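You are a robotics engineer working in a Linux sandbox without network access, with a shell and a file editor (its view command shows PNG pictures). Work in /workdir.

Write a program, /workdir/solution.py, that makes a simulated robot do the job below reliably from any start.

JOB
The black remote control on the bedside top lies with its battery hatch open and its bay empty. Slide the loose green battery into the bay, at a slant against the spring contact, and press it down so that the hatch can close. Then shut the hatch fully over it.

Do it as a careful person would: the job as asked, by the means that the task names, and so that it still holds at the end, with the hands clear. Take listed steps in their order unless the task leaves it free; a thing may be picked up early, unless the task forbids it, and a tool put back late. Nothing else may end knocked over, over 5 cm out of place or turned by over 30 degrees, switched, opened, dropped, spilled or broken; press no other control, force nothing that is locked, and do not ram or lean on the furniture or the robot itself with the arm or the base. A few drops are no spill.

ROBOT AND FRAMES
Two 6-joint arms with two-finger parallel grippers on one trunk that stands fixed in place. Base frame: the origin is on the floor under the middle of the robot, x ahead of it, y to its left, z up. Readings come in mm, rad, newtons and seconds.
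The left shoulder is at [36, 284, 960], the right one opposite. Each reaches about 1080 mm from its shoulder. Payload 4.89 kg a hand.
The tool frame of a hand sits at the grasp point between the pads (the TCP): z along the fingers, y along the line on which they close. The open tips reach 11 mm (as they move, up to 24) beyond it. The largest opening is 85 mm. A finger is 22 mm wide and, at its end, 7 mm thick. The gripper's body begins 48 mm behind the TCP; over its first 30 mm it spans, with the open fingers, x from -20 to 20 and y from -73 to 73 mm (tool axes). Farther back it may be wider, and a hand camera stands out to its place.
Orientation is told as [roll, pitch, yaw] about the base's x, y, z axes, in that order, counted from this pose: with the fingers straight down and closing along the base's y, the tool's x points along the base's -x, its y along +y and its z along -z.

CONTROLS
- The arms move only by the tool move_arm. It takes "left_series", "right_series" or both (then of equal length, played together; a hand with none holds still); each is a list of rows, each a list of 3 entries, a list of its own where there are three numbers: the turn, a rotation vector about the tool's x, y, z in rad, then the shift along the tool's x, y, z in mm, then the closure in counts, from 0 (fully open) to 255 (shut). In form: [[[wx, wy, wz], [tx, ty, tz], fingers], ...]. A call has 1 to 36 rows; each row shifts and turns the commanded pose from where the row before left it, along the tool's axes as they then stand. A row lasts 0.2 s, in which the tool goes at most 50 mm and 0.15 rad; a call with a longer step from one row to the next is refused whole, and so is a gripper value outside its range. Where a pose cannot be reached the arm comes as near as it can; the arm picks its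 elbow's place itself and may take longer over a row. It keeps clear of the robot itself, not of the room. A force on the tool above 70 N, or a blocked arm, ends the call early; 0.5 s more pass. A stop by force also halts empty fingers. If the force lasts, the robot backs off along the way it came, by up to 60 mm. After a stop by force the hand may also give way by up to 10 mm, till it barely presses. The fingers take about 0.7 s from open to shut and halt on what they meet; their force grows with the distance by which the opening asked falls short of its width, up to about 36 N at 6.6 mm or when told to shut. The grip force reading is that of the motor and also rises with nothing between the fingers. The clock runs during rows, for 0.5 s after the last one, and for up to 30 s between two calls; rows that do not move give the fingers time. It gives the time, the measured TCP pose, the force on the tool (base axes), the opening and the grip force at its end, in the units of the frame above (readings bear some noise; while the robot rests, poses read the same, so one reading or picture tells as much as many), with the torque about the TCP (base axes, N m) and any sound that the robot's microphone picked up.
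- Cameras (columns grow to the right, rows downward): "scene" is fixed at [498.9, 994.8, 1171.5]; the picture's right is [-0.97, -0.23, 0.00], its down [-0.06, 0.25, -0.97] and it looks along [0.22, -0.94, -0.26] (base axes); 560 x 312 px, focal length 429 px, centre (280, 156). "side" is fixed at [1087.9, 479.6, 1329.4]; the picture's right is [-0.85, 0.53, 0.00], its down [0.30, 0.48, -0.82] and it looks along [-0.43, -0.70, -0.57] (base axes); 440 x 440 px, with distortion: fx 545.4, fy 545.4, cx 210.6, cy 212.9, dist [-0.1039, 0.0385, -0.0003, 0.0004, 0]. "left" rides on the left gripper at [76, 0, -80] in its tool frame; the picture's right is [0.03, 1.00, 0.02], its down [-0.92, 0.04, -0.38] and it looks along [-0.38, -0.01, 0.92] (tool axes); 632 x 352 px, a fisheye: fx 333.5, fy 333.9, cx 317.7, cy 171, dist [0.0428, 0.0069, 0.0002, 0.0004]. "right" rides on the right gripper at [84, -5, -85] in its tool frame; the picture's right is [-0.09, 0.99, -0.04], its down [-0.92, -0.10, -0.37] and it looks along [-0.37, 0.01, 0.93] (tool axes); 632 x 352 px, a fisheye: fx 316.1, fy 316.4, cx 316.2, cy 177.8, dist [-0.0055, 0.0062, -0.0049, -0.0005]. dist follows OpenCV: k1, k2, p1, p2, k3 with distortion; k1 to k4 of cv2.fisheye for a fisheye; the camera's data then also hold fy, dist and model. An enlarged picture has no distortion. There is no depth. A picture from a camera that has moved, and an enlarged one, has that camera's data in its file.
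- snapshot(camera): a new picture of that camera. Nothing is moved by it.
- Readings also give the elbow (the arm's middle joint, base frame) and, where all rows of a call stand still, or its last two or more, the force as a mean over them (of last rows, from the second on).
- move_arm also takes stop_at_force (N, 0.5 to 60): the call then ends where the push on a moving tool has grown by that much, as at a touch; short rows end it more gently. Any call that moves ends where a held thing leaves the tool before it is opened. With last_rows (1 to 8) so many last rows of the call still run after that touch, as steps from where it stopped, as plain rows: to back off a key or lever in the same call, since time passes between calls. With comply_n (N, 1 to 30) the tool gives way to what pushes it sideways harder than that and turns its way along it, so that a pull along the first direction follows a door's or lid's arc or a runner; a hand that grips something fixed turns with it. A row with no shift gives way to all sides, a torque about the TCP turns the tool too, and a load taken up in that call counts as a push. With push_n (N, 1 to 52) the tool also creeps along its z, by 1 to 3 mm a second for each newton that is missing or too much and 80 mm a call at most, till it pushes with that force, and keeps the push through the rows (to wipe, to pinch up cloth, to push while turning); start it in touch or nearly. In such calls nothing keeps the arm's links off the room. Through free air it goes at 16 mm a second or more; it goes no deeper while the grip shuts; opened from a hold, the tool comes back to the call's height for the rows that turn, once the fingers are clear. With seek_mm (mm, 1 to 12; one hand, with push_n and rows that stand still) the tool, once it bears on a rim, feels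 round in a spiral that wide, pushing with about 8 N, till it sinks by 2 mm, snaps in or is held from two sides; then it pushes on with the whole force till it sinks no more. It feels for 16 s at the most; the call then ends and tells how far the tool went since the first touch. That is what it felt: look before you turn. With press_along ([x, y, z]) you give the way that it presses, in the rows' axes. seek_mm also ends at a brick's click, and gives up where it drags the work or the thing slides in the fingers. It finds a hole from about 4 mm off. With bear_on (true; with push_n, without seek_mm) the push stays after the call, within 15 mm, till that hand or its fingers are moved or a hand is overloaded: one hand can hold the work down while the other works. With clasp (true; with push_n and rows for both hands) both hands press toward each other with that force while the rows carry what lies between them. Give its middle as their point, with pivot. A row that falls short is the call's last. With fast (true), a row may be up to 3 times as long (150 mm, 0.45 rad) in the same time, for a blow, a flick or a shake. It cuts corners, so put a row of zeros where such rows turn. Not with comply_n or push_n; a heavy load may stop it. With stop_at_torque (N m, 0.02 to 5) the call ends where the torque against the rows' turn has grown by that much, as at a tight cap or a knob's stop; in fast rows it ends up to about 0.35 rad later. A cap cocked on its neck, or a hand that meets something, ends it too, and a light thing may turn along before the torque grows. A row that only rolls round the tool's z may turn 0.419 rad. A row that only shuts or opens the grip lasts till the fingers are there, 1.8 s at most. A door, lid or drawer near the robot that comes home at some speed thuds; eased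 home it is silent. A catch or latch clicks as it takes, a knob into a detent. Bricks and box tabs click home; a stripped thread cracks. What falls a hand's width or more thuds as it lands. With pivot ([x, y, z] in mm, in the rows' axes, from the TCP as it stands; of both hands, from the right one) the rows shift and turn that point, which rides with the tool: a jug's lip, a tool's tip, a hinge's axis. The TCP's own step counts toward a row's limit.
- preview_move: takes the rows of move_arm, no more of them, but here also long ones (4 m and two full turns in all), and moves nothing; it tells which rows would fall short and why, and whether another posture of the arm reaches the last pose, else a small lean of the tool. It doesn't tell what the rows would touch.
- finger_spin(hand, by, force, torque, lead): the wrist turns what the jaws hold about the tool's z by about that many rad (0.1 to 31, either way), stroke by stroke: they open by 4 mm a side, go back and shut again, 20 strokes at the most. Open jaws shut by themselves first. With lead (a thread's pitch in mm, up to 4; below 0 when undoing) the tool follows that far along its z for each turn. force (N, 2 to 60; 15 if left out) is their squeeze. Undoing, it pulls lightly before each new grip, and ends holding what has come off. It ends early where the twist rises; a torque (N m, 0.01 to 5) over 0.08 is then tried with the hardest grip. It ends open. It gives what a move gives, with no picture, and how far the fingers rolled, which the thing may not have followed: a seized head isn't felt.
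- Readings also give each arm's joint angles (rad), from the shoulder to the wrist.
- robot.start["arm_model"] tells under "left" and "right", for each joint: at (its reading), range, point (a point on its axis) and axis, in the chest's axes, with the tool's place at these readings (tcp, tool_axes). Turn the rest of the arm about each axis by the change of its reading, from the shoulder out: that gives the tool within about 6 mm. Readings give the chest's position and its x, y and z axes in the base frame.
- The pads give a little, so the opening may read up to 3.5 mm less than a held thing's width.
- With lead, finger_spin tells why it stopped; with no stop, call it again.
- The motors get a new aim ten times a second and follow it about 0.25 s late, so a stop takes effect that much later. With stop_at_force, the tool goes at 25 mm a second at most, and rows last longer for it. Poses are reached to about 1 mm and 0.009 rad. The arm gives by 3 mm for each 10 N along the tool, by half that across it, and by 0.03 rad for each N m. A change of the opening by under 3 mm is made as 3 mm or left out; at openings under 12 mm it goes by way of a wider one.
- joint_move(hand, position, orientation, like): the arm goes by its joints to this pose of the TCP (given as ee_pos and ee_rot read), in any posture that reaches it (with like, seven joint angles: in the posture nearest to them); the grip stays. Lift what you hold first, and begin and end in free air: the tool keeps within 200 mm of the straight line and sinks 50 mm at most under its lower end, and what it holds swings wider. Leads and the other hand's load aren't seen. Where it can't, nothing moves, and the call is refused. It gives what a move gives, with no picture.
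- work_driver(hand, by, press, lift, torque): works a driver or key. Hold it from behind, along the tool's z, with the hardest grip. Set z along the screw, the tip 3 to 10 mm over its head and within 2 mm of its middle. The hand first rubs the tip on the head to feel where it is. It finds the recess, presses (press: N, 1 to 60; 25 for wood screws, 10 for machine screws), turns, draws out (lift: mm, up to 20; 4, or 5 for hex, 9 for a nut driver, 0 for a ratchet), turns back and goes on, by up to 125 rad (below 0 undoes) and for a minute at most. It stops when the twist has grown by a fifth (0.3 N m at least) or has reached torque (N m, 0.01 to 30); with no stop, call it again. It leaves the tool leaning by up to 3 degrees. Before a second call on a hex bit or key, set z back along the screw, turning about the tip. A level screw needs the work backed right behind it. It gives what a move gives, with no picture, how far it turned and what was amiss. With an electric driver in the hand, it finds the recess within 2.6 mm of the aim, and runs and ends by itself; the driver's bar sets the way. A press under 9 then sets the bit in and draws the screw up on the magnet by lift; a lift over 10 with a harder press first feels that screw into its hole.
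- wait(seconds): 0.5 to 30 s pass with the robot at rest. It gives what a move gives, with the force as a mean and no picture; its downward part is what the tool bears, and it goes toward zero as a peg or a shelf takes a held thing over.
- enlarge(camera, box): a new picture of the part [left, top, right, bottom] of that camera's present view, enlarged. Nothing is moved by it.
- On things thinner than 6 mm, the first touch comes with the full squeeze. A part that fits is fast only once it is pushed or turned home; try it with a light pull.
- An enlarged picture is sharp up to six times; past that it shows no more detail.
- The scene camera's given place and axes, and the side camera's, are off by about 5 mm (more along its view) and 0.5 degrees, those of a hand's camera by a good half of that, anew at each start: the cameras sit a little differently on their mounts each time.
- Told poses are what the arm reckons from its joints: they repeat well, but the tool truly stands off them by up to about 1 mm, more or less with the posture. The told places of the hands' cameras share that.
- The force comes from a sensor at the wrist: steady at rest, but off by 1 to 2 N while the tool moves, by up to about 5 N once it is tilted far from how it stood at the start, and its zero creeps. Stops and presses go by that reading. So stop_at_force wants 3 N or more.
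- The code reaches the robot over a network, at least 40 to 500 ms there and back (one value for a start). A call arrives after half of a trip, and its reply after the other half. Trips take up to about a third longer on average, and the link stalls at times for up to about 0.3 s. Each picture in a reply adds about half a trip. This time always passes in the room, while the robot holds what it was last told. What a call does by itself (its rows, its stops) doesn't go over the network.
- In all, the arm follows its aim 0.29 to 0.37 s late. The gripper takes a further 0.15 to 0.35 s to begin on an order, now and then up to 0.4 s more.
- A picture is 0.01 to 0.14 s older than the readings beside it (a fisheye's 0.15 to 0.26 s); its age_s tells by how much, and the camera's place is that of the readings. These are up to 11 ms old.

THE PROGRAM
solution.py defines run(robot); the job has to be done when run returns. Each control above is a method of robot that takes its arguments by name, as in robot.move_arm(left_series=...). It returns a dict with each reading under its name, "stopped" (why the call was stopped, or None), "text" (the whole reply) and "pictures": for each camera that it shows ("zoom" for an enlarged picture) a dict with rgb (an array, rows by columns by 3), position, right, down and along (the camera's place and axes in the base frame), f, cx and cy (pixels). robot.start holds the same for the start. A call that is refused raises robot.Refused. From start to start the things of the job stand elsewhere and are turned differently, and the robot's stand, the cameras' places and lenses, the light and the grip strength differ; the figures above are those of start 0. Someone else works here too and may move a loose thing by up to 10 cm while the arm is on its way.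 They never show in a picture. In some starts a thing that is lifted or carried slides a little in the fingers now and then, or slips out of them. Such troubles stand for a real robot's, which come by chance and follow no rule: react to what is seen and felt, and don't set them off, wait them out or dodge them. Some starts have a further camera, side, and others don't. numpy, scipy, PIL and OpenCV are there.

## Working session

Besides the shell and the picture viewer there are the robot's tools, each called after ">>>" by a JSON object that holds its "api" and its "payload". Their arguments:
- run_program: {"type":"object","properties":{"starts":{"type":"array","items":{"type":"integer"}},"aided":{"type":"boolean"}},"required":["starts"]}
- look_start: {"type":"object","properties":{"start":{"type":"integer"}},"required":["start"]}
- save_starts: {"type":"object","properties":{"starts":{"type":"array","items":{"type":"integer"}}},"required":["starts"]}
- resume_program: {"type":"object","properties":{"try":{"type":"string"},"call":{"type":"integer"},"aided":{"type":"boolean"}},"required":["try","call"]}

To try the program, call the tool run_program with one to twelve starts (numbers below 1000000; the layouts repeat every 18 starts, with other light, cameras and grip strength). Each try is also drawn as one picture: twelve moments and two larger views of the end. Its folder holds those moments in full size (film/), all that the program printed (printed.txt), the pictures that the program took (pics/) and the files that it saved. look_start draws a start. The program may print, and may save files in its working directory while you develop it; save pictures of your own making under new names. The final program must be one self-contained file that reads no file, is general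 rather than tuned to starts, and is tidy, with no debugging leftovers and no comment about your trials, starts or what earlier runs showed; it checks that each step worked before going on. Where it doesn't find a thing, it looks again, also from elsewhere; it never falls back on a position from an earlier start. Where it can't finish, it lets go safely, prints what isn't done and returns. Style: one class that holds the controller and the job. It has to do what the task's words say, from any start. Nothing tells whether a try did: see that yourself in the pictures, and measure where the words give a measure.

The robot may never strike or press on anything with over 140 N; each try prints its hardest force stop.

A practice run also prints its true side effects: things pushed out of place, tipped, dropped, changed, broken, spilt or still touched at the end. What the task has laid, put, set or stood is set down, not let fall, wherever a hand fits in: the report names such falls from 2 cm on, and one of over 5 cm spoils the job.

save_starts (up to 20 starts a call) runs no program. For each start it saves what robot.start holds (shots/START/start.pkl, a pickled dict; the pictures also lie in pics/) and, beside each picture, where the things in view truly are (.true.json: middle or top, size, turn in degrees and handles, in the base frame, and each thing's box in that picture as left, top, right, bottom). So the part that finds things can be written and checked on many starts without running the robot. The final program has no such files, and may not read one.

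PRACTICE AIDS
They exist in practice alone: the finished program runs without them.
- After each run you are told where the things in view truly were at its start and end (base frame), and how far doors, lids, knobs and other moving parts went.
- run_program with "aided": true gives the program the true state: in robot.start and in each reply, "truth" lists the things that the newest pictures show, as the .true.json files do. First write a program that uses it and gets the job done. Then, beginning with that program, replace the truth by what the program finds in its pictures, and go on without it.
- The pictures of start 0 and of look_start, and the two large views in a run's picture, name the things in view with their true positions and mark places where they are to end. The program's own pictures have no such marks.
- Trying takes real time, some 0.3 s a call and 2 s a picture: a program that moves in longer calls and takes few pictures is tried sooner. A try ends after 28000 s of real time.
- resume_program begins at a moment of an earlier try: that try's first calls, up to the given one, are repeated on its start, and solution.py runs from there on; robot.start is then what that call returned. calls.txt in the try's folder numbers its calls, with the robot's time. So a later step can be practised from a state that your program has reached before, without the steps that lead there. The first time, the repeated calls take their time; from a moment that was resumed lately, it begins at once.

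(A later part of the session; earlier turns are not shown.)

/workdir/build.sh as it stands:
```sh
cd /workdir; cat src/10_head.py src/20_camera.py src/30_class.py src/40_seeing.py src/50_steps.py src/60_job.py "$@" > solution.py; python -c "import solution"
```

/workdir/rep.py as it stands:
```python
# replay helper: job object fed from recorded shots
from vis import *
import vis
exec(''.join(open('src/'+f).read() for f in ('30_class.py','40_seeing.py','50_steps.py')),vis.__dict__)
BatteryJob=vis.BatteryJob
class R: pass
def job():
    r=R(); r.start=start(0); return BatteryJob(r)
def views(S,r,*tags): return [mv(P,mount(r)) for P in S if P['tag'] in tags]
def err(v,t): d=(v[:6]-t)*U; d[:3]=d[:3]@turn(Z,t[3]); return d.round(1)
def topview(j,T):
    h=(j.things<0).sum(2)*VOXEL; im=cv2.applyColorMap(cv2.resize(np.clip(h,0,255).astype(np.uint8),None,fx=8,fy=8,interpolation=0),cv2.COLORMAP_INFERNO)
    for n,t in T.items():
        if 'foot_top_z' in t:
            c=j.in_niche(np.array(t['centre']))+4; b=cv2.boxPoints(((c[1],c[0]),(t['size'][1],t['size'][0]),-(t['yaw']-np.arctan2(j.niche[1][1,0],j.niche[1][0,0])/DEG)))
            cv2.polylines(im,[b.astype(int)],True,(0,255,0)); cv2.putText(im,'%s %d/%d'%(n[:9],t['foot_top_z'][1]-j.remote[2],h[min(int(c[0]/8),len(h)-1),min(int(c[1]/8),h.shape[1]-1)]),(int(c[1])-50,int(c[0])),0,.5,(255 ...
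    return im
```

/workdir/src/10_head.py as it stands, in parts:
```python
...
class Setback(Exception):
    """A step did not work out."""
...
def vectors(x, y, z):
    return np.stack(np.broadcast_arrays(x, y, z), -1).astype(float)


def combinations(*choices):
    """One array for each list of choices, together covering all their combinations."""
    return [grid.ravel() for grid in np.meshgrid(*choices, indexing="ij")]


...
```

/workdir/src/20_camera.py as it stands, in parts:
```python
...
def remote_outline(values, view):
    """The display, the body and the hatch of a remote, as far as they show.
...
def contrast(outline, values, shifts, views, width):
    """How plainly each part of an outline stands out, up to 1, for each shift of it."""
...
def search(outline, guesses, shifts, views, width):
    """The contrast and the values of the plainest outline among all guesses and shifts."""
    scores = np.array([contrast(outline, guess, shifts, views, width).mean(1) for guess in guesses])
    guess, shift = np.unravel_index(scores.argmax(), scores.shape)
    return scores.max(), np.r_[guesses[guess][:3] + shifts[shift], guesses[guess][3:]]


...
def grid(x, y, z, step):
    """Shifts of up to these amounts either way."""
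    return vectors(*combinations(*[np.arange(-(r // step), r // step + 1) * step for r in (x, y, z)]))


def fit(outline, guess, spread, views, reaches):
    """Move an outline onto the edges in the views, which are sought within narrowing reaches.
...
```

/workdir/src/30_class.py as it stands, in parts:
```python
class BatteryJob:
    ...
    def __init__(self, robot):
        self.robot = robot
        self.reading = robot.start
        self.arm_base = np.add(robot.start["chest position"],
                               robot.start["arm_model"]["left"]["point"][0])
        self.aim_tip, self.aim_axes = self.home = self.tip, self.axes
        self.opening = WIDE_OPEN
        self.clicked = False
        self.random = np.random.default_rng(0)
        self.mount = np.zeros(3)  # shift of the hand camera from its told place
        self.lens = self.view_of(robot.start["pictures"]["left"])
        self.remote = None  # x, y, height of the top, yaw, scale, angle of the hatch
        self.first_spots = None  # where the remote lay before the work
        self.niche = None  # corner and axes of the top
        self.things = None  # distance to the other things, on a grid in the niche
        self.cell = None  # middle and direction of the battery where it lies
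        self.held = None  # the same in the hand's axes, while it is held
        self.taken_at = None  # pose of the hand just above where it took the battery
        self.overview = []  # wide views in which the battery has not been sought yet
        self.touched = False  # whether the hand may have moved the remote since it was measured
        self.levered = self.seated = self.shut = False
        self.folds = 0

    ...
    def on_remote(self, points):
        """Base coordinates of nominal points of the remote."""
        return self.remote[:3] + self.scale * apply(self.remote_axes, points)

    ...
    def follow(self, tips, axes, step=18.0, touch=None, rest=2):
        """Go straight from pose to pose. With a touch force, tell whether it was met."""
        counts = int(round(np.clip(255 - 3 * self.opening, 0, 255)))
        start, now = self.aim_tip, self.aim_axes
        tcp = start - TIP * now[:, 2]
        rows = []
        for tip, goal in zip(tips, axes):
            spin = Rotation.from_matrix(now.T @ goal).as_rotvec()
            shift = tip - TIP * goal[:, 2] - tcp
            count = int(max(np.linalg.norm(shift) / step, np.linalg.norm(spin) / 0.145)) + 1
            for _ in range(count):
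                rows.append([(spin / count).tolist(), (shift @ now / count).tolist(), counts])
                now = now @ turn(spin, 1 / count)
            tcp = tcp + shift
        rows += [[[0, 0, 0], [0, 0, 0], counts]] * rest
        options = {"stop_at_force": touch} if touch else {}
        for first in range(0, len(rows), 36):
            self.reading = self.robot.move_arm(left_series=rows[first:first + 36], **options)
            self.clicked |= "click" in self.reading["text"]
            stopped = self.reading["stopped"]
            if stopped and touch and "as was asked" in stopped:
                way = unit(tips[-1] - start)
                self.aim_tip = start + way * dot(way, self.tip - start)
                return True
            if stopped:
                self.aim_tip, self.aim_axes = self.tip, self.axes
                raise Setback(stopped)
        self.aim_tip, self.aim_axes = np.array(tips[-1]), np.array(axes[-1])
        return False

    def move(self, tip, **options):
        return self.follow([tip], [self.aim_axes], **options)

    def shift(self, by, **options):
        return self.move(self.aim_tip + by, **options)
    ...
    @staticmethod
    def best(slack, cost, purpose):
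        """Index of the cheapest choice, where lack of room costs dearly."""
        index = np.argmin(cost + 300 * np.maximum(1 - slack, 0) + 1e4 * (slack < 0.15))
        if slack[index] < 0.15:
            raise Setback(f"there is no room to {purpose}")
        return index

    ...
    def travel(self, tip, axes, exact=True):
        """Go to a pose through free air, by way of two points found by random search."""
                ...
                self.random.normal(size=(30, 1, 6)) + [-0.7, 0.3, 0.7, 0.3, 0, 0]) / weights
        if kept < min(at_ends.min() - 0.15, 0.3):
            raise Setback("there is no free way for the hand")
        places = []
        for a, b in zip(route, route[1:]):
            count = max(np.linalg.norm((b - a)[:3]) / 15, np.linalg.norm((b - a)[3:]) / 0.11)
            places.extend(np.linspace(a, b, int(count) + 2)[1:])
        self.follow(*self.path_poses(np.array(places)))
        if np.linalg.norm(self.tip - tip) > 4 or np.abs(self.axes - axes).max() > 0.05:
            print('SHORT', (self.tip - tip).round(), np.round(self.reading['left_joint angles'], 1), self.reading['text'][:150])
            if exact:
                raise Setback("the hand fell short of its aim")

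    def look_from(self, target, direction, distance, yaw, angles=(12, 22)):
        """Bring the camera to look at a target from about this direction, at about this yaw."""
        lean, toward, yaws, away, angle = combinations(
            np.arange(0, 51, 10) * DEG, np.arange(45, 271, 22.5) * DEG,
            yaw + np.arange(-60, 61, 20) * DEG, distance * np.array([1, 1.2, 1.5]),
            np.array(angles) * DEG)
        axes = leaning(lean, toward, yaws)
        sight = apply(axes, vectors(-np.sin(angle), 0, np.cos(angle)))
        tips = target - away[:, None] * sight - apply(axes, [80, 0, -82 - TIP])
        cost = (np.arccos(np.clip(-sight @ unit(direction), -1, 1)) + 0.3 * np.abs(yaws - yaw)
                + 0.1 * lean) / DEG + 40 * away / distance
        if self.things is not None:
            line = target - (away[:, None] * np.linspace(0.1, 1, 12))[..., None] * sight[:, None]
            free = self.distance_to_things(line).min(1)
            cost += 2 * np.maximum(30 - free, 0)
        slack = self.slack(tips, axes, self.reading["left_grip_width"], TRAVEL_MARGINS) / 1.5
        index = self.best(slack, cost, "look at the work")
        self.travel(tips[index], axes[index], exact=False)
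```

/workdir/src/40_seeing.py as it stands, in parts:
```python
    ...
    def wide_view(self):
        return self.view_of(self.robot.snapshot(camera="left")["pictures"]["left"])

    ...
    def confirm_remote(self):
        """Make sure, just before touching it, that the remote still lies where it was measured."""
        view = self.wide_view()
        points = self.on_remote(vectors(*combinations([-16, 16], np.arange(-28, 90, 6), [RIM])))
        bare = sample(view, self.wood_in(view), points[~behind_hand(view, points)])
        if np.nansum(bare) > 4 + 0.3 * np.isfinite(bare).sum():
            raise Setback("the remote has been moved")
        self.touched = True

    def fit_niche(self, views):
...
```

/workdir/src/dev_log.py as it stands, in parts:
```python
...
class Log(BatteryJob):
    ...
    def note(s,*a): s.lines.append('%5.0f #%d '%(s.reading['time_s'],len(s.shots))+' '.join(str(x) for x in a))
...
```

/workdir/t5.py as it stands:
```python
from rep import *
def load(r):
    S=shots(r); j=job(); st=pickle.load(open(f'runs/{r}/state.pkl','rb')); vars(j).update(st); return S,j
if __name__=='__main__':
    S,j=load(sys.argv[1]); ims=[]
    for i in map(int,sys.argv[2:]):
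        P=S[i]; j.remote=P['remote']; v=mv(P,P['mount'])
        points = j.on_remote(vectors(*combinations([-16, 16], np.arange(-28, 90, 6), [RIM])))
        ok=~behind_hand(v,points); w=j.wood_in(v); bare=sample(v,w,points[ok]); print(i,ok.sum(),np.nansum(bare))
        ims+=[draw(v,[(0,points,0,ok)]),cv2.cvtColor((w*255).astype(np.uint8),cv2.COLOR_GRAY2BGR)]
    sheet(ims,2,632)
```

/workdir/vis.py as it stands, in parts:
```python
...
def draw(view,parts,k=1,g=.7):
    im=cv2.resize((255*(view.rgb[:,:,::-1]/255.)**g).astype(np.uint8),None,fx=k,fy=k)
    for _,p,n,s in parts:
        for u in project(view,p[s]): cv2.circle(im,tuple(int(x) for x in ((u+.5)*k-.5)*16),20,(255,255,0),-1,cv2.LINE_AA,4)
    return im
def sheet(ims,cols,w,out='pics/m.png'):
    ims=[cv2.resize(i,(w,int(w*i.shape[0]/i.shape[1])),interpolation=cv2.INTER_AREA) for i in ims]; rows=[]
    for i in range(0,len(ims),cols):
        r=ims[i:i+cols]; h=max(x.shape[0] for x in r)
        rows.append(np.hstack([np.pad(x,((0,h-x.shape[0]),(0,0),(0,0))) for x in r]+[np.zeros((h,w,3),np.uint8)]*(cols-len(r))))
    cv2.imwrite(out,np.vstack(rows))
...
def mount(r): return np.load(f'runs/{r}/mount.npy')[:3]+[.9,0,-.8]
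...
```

View /workdir/pics/m.png

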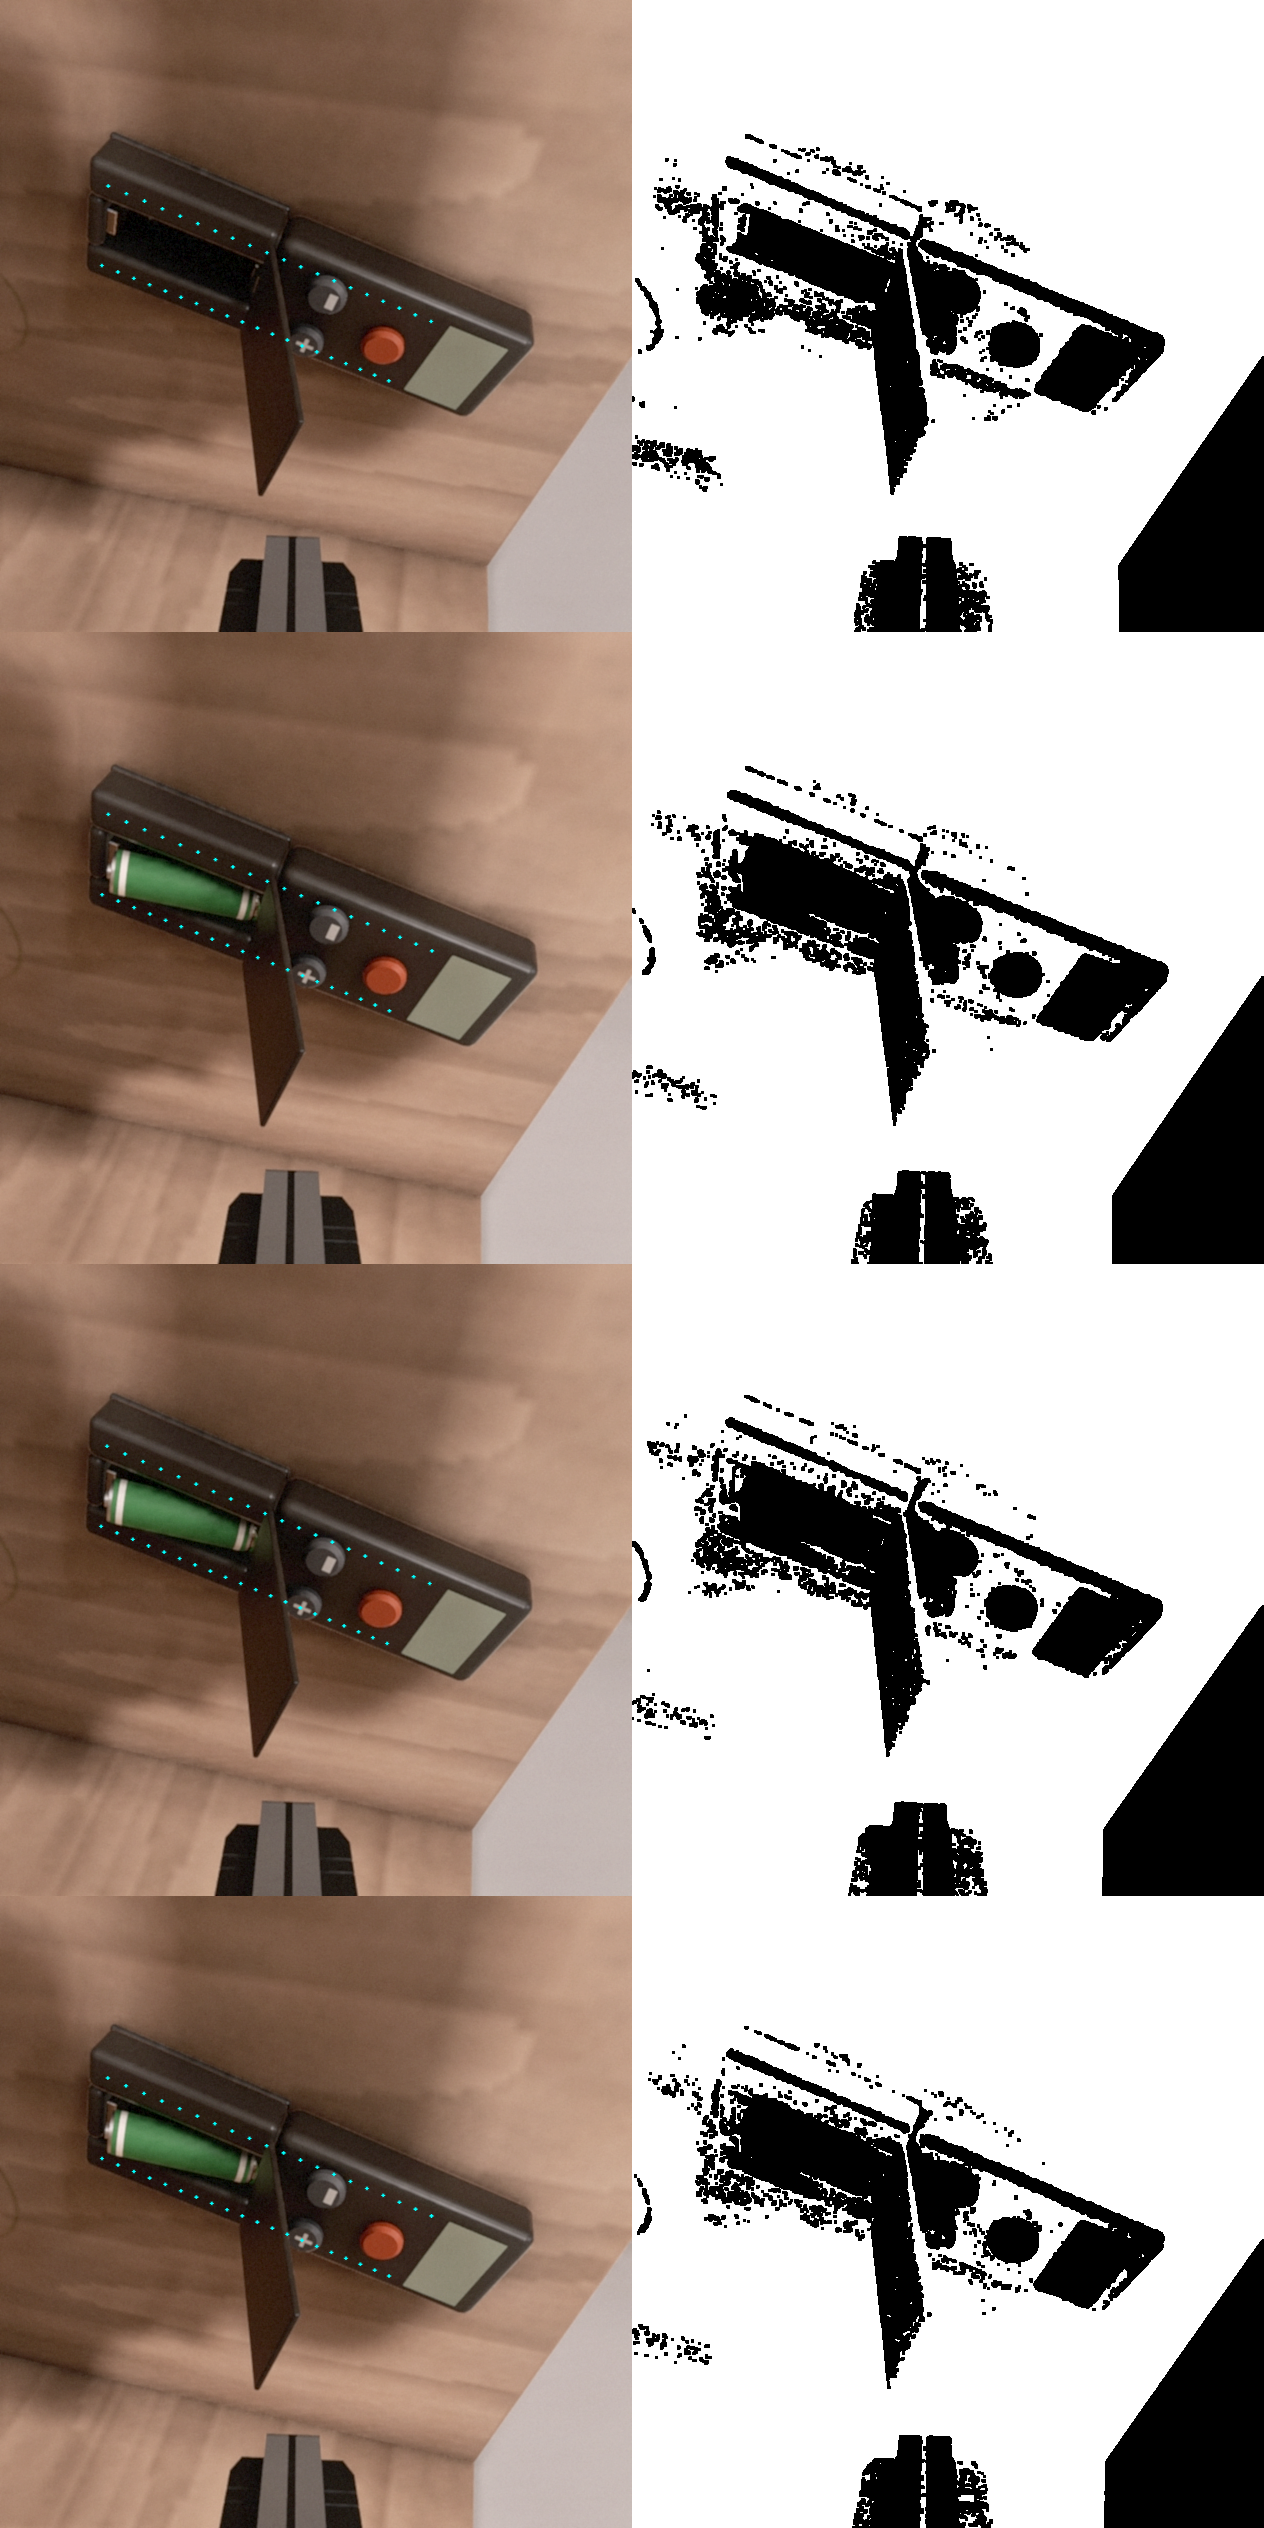

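```bash
cd /workdir && cat > t6.py <<'E'
from t5 import *
S,j=load(sys.argv[1]); ims=[]; rng=np.random.default_rng(0)
for i in map(int,sys.argv[2:]):
    P=S[i]; j.remote=P['remote']; v=mv(P,P['mount'])
    c=contrast(remote_outline,j.remote,np.zeros((1,3)),[v],2.5)[0]
    val,sh=fit(remote_outline,j.remote,[5,5,1e-3,.05,1e-4,.05],[v],(3,2,1))
    a=rng.uniform(0,6.28,60); d=rng.uniform(10,100,60); cc=contrast(remote_outline,j.remote,vectors(d*np.cos(a),d*np.sin(a),0),[v],2.5)
    print(i,c,sh,(val-j.remote)*U,cc.max(0),cc.mean(1).max())
    ims+=[draw(v,remote_outline(j.remote,v))]
sheet(ims,2,632)
E
python t6.py 025_start0 17 24 27 30
```

```text
17 [0.7  0.63 0.32] [0.94 0.57 0.21] [ 0.65 -0.95 -0.    0.19 -0.    0.62] [0.19 0.49 0.5 ] 0.186199594978933
24 [0.   0.51 0.  ] [0.   0.62 0.  ] [ 0.93 -0.39 -0.   -0.32 -0.    0.  ] [0.   0.29 0.  ] 0.09564642376369901
27 [0.   0.74 0.61] [0.   0.73 0.53] [ 0.81 -0.08 -0.    0.11 -0.    0.3 ] [0.08 0.54 0.33] 0.2211068750899515
30 [0.   0.75 0.62] [0.   0.81 0.73] [-1.75 -0.46 -0.   -0.1  -0.    0.92] [0.27 0.53 0.32] 0.20799584607014265
```

View /workdir/pics/m.png

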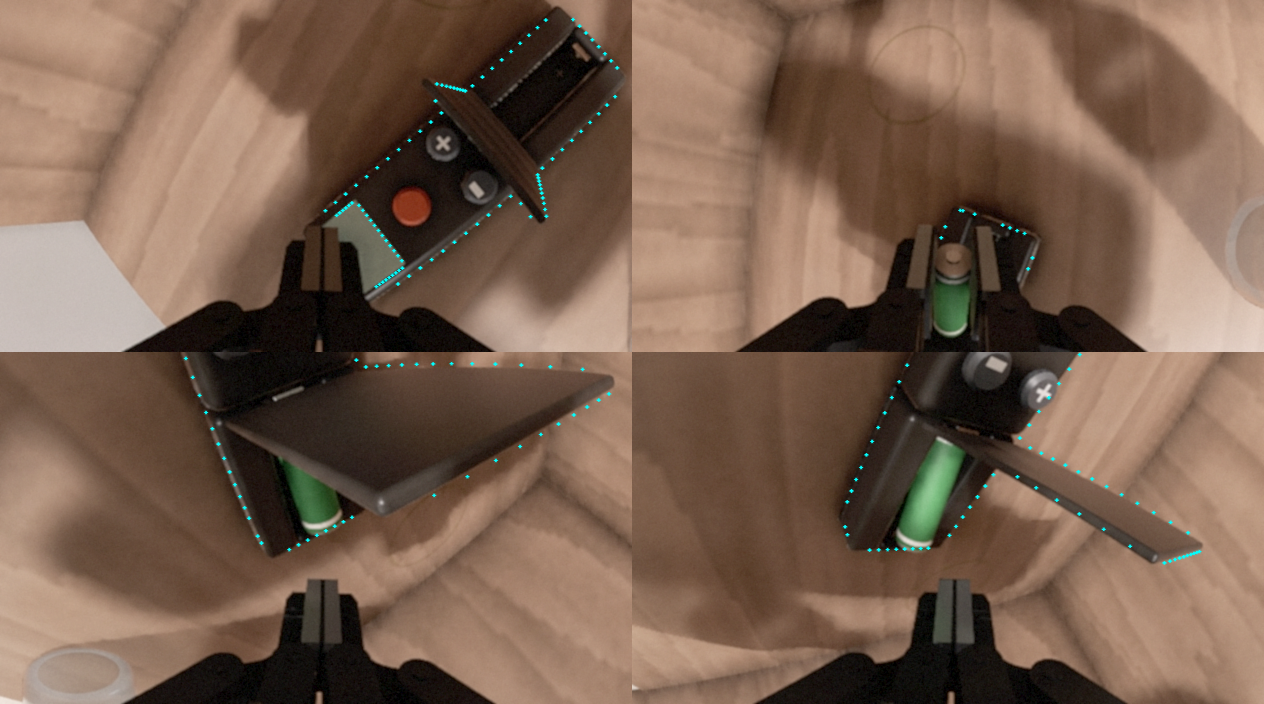

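```bash
cd /workdir && python - <<'E'
p='src/40_seeing.py'; s=open(p).read()
a=s.index('        view = self.wide_view()\n        points = self.on_remote(vectors(*combinations([-16, 16]'); b=s.index('        self.touched = True\n')
s=s[:a]+'''        views = [self.wide_view()]
        here, anywhere = (search(remote_outline, [self.remote], grid(far, far, 0, 4), views, 3)[0]
                          for far in (4, 100))
        self.doubted = anywhere > 1.3 * here + 0.04 and not self.doubted
        if self.doubted:
            raise Setback("the remote seems to have been moved")
'''+s[b:]
open(p,'w').write(s)
p='src/30_class.py'; s=open(p).read()
s=s.replace('''        self.levered = self.seated''','''        self.doubted = False  # whether the last glance at the remote led to measuring it anew
        self.levered = self.seated''')
a=s.index('        if np.linalg.norm(self.tip - tip) > 4 or'); b=s.index('    def look_from')
s=s[:a]+'''        self.aim_tip, self.aim_axes = self.tip, self.axes
        miss = max(np.linalg.norm(self.tip - tip), 80 * np.abs(self.axes - axes).max())
        self.miss = miss
        if exact and miss > 4:
            raise Setback("the hand fell short of its aim")
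        if exact and miss > 0.5:
            self.follow([tip], [axes])

'''+s[b:]
open(p,'w').write(s)
p='src/dev_log.py'; s=open(p).read()
s=s.replace('''    def best(s''','''    def travel(s,*a,**k):
        s.miss=0
        try: super().travel(*a,**k)
        finally:
            if s.miss>1: s.note('  MISS %.1f'%s.miss,s.tag)
    def best(s''')
open(p,'w').write(s)
E
sh build.sh src/dev_log.py
```

```text
(no output)
```

>>> {"api": "run_program", "payload": {"starts": [0,2,4]}}

```text
start 0: the program ran to its end; ended at 412 s after 156 calls; force stops 0; side effects: none; picture: runs/026_start0/film.png
truly, at the start (base frame, mm): rechargeable battery middle [806.0, 65.0, 721.0], turned -146.0 degrees; remote control battery bay top [927.0, -158.0, 717.0], turned -22.0 degrees; remote control battery hatch middle [943.0, -119.0, 772.0], turned to 110.0 degrees (shut 0.0, open 110.0); lid middle [787.0, -94.0, 906.0], turned -26.0 degrees; narrow wardrobe door middle [657.0, -507.0, 1201.0], turned to 0.0 degrees (shut 0.0, open 88.0); water bottle middle [787.0, -94.0, 812.0], turned -26.0 degrees; remote control power key middle [957.0, -83.0, 738.0], slid to -0.0 (shut 0.0, open 2.0); remote control minus key middle [936.0, -104.0, 738.0], slid to -0.0 (shut 0.0, open 2.0)
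truly, at the end (base frame, mm): rechargeable battery middle [922.0, -144.0, 724.0], turned -36.0 degrees; remote control battery bay top [920.0, -142.0, 717.0], turned -36.0 degrees; remote control battery hatch middle [916.0, -148.0, 736.0], turned to -0.0 degrees (shut 0.0, open 110.0); lid middle [787.0, -94.0, 906.0], turned -26.0 degrees; narrow wardrobe door middle [657.0, -507.0, 1201.0], turned to 0.0 degrees (shut 0.0, open 88.0); water bottle middle [787.0, -94.0, 812.0], turned -26.0 degrees; remote control minus key middle [942.0, -92.0, 738.0], slid to -0.0 (shut 0.0, open 2.0); remote control power key middle [967.0, -77.0, 738.0], slid to -0.0 (shut 0.0, open 2.0)
truly, parts that move: remote control battery hatch turns from 0 (shut) to 110 (open) degrees: 110 at the start, -0 to 110 on the way, -0 at the end; narrow wardrobe door turns from 0 (shut) to 88 (open) degrees: 0 at the start, 0 to 0 on the way, 0 at the end; remote control power key slides from 0 (shut) to 2 (open) mm: -0 at the start, -0 to -0 on the way, -0 at the end; remote control minus key slides from 0 (shut) to 2 (open) mm: -0 at the start, -0 to -0 on the way, -0 at the end; remote control plus key slides from 0 (shut) to 2 (open) mm: -0 at the start, -0 to -0 on the way, -0 at the end; right bedside drawer slides from 0 (shut) to 299 (open) mm: 0 at the start, 0 to 0 on the way, 0 at the end; remote control spring contact slides from 0 (shut) to 3 (open) mm: -0 at the start, -0 to 3.2 on the way, 1.2 at the end; right bedside door turns from 0 (shut) to 88 (open) degrees: 0 at the start, 0 to 0 on the way, 0 at the end
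r-3.3 r-3.5 Done: the battery is in its bay and the hatch is shut.

start 2: the program ran to its end; ended at 388 s after 176 calls; force stops 0; side effects: none; picture: runs/026_start2/film.png
truly, at the start (base frame, mm): rechargeable battery middle [822.0, 171.0, 722.0], turned -57.0 degrees; remote control battery bay top [916.0, -25.0, 718.0], turned -4.0 degrees; remote control battery hatch middle [918.0, 15.0, 772.0], turned to 110.0 degrees (shut 0.0, open 110.0); narrow wardrobe door middle [780.0, -346.0, 1198.0], turned to 0.0 degrees (shut 0.0, open 88.0); mirror door middle [685.0, -685.0, 1197.0], turned to 0.0 degrees (shut 0.0, open 75.0)
truly, at the end (base frame, mm): rechargeable battery middle [908.0, -21.0, 725.0], turned -15.0 degrees; remote control battery bay top [907.0, -20.0, 718.0], turned -16.0 degrees; remote control battery hatch middle [905.0, -27.0, 737.0], turned to -0.0 degrees (shut 0.0, open 110.0); narrow wardrobe door middle [780.0, -346.0, 1198.0], turned to 0.0 degrees (shut 0.0, open 88.0); mirror door middle [685.0, -685.0, 1197.0], turned to 0.0 degrees (shut 0.0, open 75.0)
truly, parts that move: remote control battery hatch turns from 0 (shut) to 110 (open) degrees: 110 at the start, -0 to 110 on the way, -0 at the end; narrow wardrobe door turns from 0 (shut) to 88 (open) degrees: 0 at the start, 0 to 0 on the way, 0 at the end; mirror door turns from 0 (shut) to 75 (open) degrees: 0 at the start, 0 to 0 on the way, 0 at the end; remote control minus key slides from 0 (shut) to 2 (open) mm: -0 at the start, -0 to -0 on the way, -0 at the end; remote control power key slides from 0 (shut) to 2 (open) mm: -0 at the start, -0 to -0 on the way, -0 at the end; remote control plus key slides from 0 (shut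) to 2 (open) mm: -0 at the start, -0 to -0 on the way, -0 at the end; right bedside drawer slides from 0 (shut) to 288 (open) mm: 0 at the start, 0 to 0 on the way, 0 at the end; remote control spring contact slides from 0 (shut) to 3 (open) mm: -0 at the start, -0 to 3.1 on the way, 1.1 at the end
Setback: the remote seems to have been moved
r-3.5 r-3.4 Done: the battery is in its bay and the hatch is shut.

start 4: the program ran to its end; ended at 387 s after 147 calls; force stops 0; side effects: none; picture: runs/026_start4/film.png
truly, at the start (base frame, mm): rechargeable battery middle [791.0, 137.0, 774.0], turned 14.0 degrees; remote control battery bay top [907.0, -14.0, 770.0], turned -9.0 degrees; remote control battery hatch middle [912.0, 24.0, 825.0], turned to 105.4 degrees (shut 0.0, open 110.0); narrow wardrobe door middle [729.0, -371.0, 1286.0], turned to 0.0 degrees (shut 0.0, open 88.0); remote control minus key middle [903.0, 39.0, 791.0], slid to -0.0 (shut 0.0, open 2.0); remote control power key middle [919.0, 64.0, 791.0], slid to -0.0 (shut 0.0, open 2.0); remote control middle [914.0, 32.0, 778.0], turned -9.0 degrees; remote control plus key middle [926.0, 35.0, 791.0], slid to -0.0 (shut 0.0, open 2.0)
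truly, at the end (base frame, mm): rechargeable battery middle [908.0, -2.0, 777.0], turned -5.0 degrees; remote control battery bay top [907.0, -2.0, 770.0], turned -7.0 degrees; remote control battery hatch middle [906.0, -9.0, 789.0], turned to -0.0 degrees (shut 0.0, open 110.0); narrow wardrobe door middle [729.0, -371.0, 1286.0], turned to 0.0 degrees (shut 0.0, open 88.0); remote control minus key middle [902.0, 51.0, 791.0], slid to -0.0 (shut 0.0, open 2.0); remote control power key middle [917.0, 76.0, 791.0], slid to -0.0 (shut 0.0, open 2.0); remote control middle [913.0, 44.0, 778.0], turned -7.0 degrees; remote control plus key middle [925.0, 48.0, 791.0], slid to -0.0 (shut 0.0, open 2.0); remote control spring contact middle [911.0, 25.0, 779.0], slid to 1.4 (shut 0.0, open 3.0)
truly, parts that move: remote control battery hatch turns from 0 (shut) to 110 (open) degrees: 105.4 at the start, -0 to 105.4 on the way, -0 at the end; narrow wardrobe door turns from 0 (shut) to 88 (open) degrees: 0 at the start, 0 to 0 on the way, 0 at the end; remote control minus key slides from 0 (shut) to 2 (open) mm: -0 at the start, -0 to -0 on the way, -0 at the end; remote control power key slides from 0 (shut) to 2 (open) mm: -0 at the start, -0 to -0 on the way, -0 at the end; remote control plus key slides from 0 (shut) to 2 (open) mm: -0 at the start, -0 to -0 on the way, -0 at the end; right bedside drawer slides from 0 (shut) to 291 (open) mm: 0 at the start, 0 to 0 on the way, 0 at the end; remote control spring contact slides from 0 (shut) to 3 (open) mm: -0 at the start, -0 to 3.1 on the way, 1.4 at the end; right bedside door turns from 0 (shut) to 88 (open) degrees: 0 at the start, 0 to 0 on the way, 0 at the end
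Setback: stopped in row 14 (left hand): the held thing left the tool; the commanded pose is now the measured one
r-1.0 r-1.5 Done: the battery is in its bay and the hatch is shut.
```

```bash
cd /workdir; for s in 0 2 4; do echo == $s; cat runs/026_start$s/log.txt | grep -v 'confirm_remote  '; done
```

```text
== 0
    4 #4 calibrate_camera 1 [-0.8 -0.6 -3.4] 
   14 #7 spot_remote 1 [ 926.9 -152.7  715.2  -22.7  102.8  107.9] 
   22 #8 fit_niche 1  [96 96 92 95 80]
   49 #13 fit_niche 1  [87 96 41 45 95]
   56 #13   MISS 1.1 start
   62 #15 fit_remote 1 [ 926.6 -155.3  714.8  -22.3  105.7  109.7] [96 61 78]
   80 #17 judge_battery 1 [805.3  65.4 722. ] -146 [74. 20.] [96 94 92]
   80 #17   TIGHT take hold of the hatch 0.43
   90 #17   MISS 1.4 slide_remote
  108 #18 slide_remote  [30.3 74.   0. ] 
  117 #20 fit_remote 1 [958.1 -82.5 714.8 -22.1 105.7 109.5] [98 80 73]
  127 #20   MISS 1.4 take_battery
  127 #21 confirm_battery  [805.4  65.7 722. ] -146 [74. 20.] [92 92 92]
  139 #22 measure_held 0.3  
  139 #22 take_battery   
  153 #22   MISS 1.8 insert_battery
  153 #23 measure_held 0.3  
  168 #24 insert_battery   
  174 #24   MISS 2.9 start
  178 #26 fit_remote 1 [960.3 -77.6 714.8 -22.  105.7 109.6] [98 92 75]
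  187 #26   MISS 1.5 lever_battery
  209 #27 lever_battery   
  214 #27   MISS 2.1 start
  218 #29 fit_remote 1 [963.4 -69.9 714.8 -18.9 105.7 109.6] [98 88 76]
  243 #30   MISS 1.4 press_battery
  259 #31 press_battery   
  263 #31   MISS 1.1 start
  267 #33 fit_remote 1 [966.2 -68.  714.8 -18.5 105.7 109.5] [98 85 69]
  287 #34 fold_hatch   
  296 #36 fit_remote 1 [958.3 -62.1 714.8 -36.5 105.7  68.6] [98 80 71]
  311 #37 swing_hatch   
  316 #37   MISS 1.5 start
  321 #38   MISS 1.1 start
  321 #39 fit_remote 1 [958.2 -62.6 714.8 -36.5 105.7  12.1] [98 72 94]
  356 #40 latch_hatch  True 
  361 #40   MISS 1.3 start
  366 #42 fit_remote 1 [957.7 -62.  714.8 -36.4 105.7  -0.7] [98 66 96]
  389 #43 slide_remote  [-37.7 -78.5   0. ] 
  405 #45 fit_remote 1 [ 919.  -140.5  714.8  -36.2  105.7   -0.7] [93 71 80]
  412 #45   MISS 1.1 start
== 2
    2 #4 calibrate_camera 1 [-1.6  3.  -0.1] 
   10 #7 spot_remote 1 [914.4 -24.4 717.4  -4.2 101.1 109.1] 
   16 #8 fit_niche 1  [96 96 92 96 95]
   40 #12   MISS 1.3 start
   40 #13 fit_niche 1  [96 93 51 52 97]
   47 #13   MISS 1.2 start
   50 #14   MISS 1.0 start
   50 #15 fit_remote 1 [914.8 -25.1 716.8  -3.8 101.7 109.9] [98 60 65]
   59 #15   MISS 1.1 start
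   66 #17 judge_battery 1 [821.8 170.5 722.6] -56 [61.  6.] [96 94 96]
   86 #18 slide_remote  [ 1.3 20.   0. ] 
   96 #20 fit_remote 1 [923.   -5.2 716.8  -0.3 101.7 110. ] [98 66 60]
  104 #21 confirm_battery  [821.5 170.5 722.6] -56 [61.  6.] [92 92 92]
  113 #22 measure_held 0  
  113 #22 take_battery   
  121 #22   MISS 1.1 insert_battery
  121 #23 measure_held 0  
  121 #24 confirm_remote SETBACK the remote seems to have been moved
  121 #24 insert_battery SETBACK the remote seems to have been moved
  129 #24   MISS 1.1 lay_battery_down
  133 #24 lay_battery_down   
  142 #26 fit_remote 1 [923.2  -5.2 716.8  -0.2 101.7 110. ] [98 62 68]
  150 #27   MISS 1.0 start
  157 #28   MISS 1.1 start
  164 #30 judge_battery 1 [819.1 171.9 722.9] -56 [61.  5.] [96 96 96]
  174 #31 confirm_battery  [818.8 171.7 722.9] -56 [61.  5.] [92 92 92]
  184 #32 measure_held 0  
  184 #32 take_battery   
  192 #33 measure_held 0  
  205 #34 insert_battery   
  212 #36 fit_remote 1 [922.5  -3.4 716.8  -0.4 101.7 109.9] [98 64 72]
  236 #37 lever_battery   
  241 #37   MISS 1.1 start
  244 #39 fit_remote 1 [924.3   4.1 716.8   1.8 101.7 109.9] [98 65 69]
  278 #41 press_battery   
  283 #41   MISS 1.2 start
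  286 #43 fit_remote 1 [925.7   3.6 716.8   2.1 101.7 110. ] [98 64 64]
  305 #44 fold_hatch   
  313 #46 fit_remote 1 [916.5   6.7 716.8 -15.9 101.7  57. ] [98 59 65]
  325 #47 swing_hatch   
  334 #49 fit_remote 1 [916.6   6.7 716.8 -16.  101.7  11.7] [98 51 71]
  345 #50 latch_hatch  True 
  353 #52 fit_remote 1 [916.4   6.7 716.8 -15.9 101.7  -1. ] [98 47 83]
  358 #52   MISS 1.4 slide_remote
  373 #53 slide_remote  [-10.5 -27.1   0. ] 
  380 #54   MISS 1.1 start
  380 #55 fit_remote 1 [905.8 -19.9 716.8 -16.4 101.7  -1.1] [98 45 61]
  388 #55   MISS 1.1 start
== 4
    4 #4 calibrate_camera 1 [ 2.7  0.4 -2.5] 
   14 #7 spot_remote 1 [905.9 -11.5 769.6  -8.5 102.  104.6] 
   21 #8 fit_niche 1  [96 96 94 96 93]
   26 #8   MISS 1.2 start
   31 #9   MISS 1.1 start
   50 #13 fit_niche 1  [97 91 50 53 96]
   63 #15 fit_remote 1 [907.  -13.5 767.4  -8.8 103.8 105.2] [98 90 96]
   80 #17 judge_battery 1 [790.8 137.  774.8] 14 [ 5. 41.] [96 96 94]
   88 #18 confirm_battery  [790.5 136.9 774.8] 15 [ 5. 41.] [92 92 92]
  100 #19 measure_held 0  
  100 #19 take_battery   
  105 #19 insert_battery SETBACK stopped in row 14 (left hand): the held thing left the tool; the commanded pose 
  119 #21 fit_remote 1 [906.9 -13.6 767.4  -8.8 103.8 105.2] [98 87 96]
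  145 #25 judge_battery 1 [851.3  12.7 775.2] 20 [ 6. 20.] [70 94 92]
  145 #25   TIGHT take the battery 0.24
  152 #26 confirm_battery  [851.   12.  775.2] 21 [ 6. 20.] [85 88 92]
  164 #27 measure_held 1.4  
  164 #27 take_battery   
  170 #28 measure_held 0  
  186 #29 insert_battery   
  196 #31 fit_remote 1 [907.5 -10.8 767.4  -8.9 103.8 105.2] [98 90 95]
  226 #32 lever_battery   
  231 #32   MISS 1.0 start
  236 #34 fit_remote 1 [908.3  -3.8 767.4  -7.4 103.8 105.2] [98 89 95]
  266 #35   MISS 1.1 press_battery
  279 #36 press_battery   
  290 #37   MISS 1.2 start
  290 #38 fit_remote 1 [908.1  -2.1 767.4  -7.5 103.8 105.2] [98 88 96]
  313 #39 fold_hatch   
  323 #41 fit_remote 1 [908.2  -1.8 767.4  -7.5 103.8  56.7] [98 86 96]
  340 #42 swing_hatch   
  349 #44 fit_remote 1 [908.2  -1.9 767.4  -7.4 103.8   9.3] [98 87 96]
  371 #45 latch_hatch  True 
  379 #47 fit_remote 1 [907.1  -1.7 767.4  -7.5 103.8  -1.3] [98 90 95]
  386 #47   MISS 1.4 start
```

View /workdir/runs/026_start0/film.png

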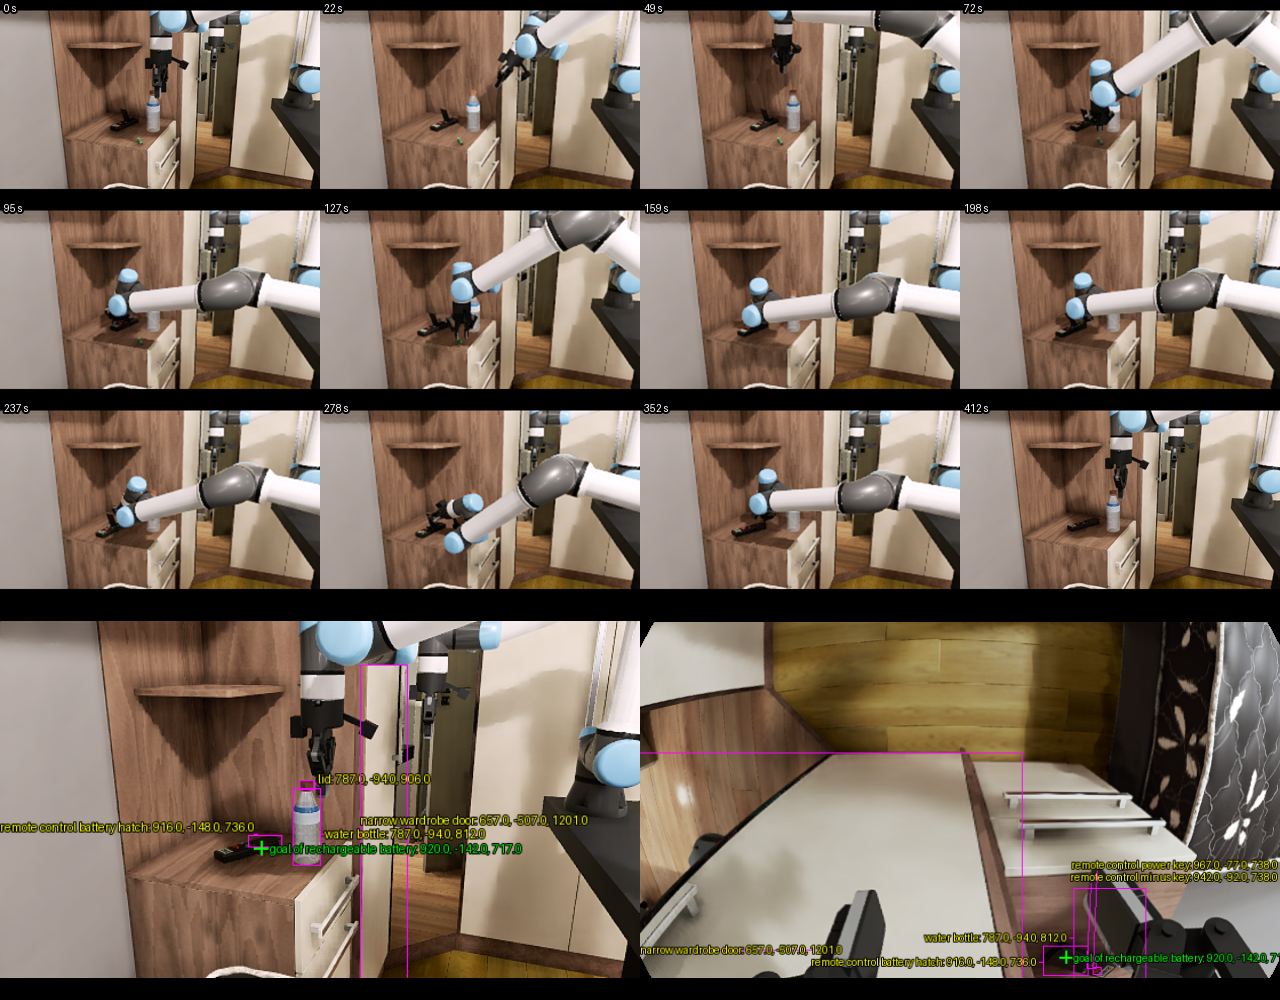

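```bash
cd /workdir && cat truth.py | head -40; python - <<'E'
from vis import *
for r in ('011_start0','023_start2','023_start4'):
    print(r,np.load(f'runs/{r}/mount.npy'),mount(r))
E
python t6.py 026_start2 23 33 36 39
```

```text
import json,glob,pickle
def truth(s):
    T={}
    for f in glob.glob(f'shots/{s}/pics/*.true.json'):
        for t in json.load(open(f))['things']: T[t['name']]=t
    return T
def start(s): return pickle.load(open(f'shots/{s}/start.pkl','rb'))
23 [ 0.   -0.09  0.  ] [0. 0. 0.] [0. 0. 0. 0. 0. 0.] [0.32 0.29 0.  ] 0.12016850609570641
33 [ 0.   -0.08  0.  ] [0. 0. 0.] [0. 0. 0. 0. 0. 0.] [0.1  0.38 0.  ] 0.125
36 [0.   0.38 0.61] [0.   0.33 0.82] [ 0.44 -0.87 -0.   -0.42 -0.    1.61] [0.15 0.29 0.23] 0.16421814570351254
39 [0.   0.35 0.72] [0.   0.47 0.8 ] [ 0.3  -0.74 -0.   -0.63 -0.    1.62] [0.19 0.25 0.32] 0.1375917294637648
  File "<stdin>", line 3, in <module>
    fid = stack.enter_context(open(os.fspath(file), "rb"))
                              ~~~~^^^^^^^^^^^^^^^^^^^^^^^
FileNotFoundError: [Errno 2] No such file or directory: 'runs/011_start0/mount.npy'
```

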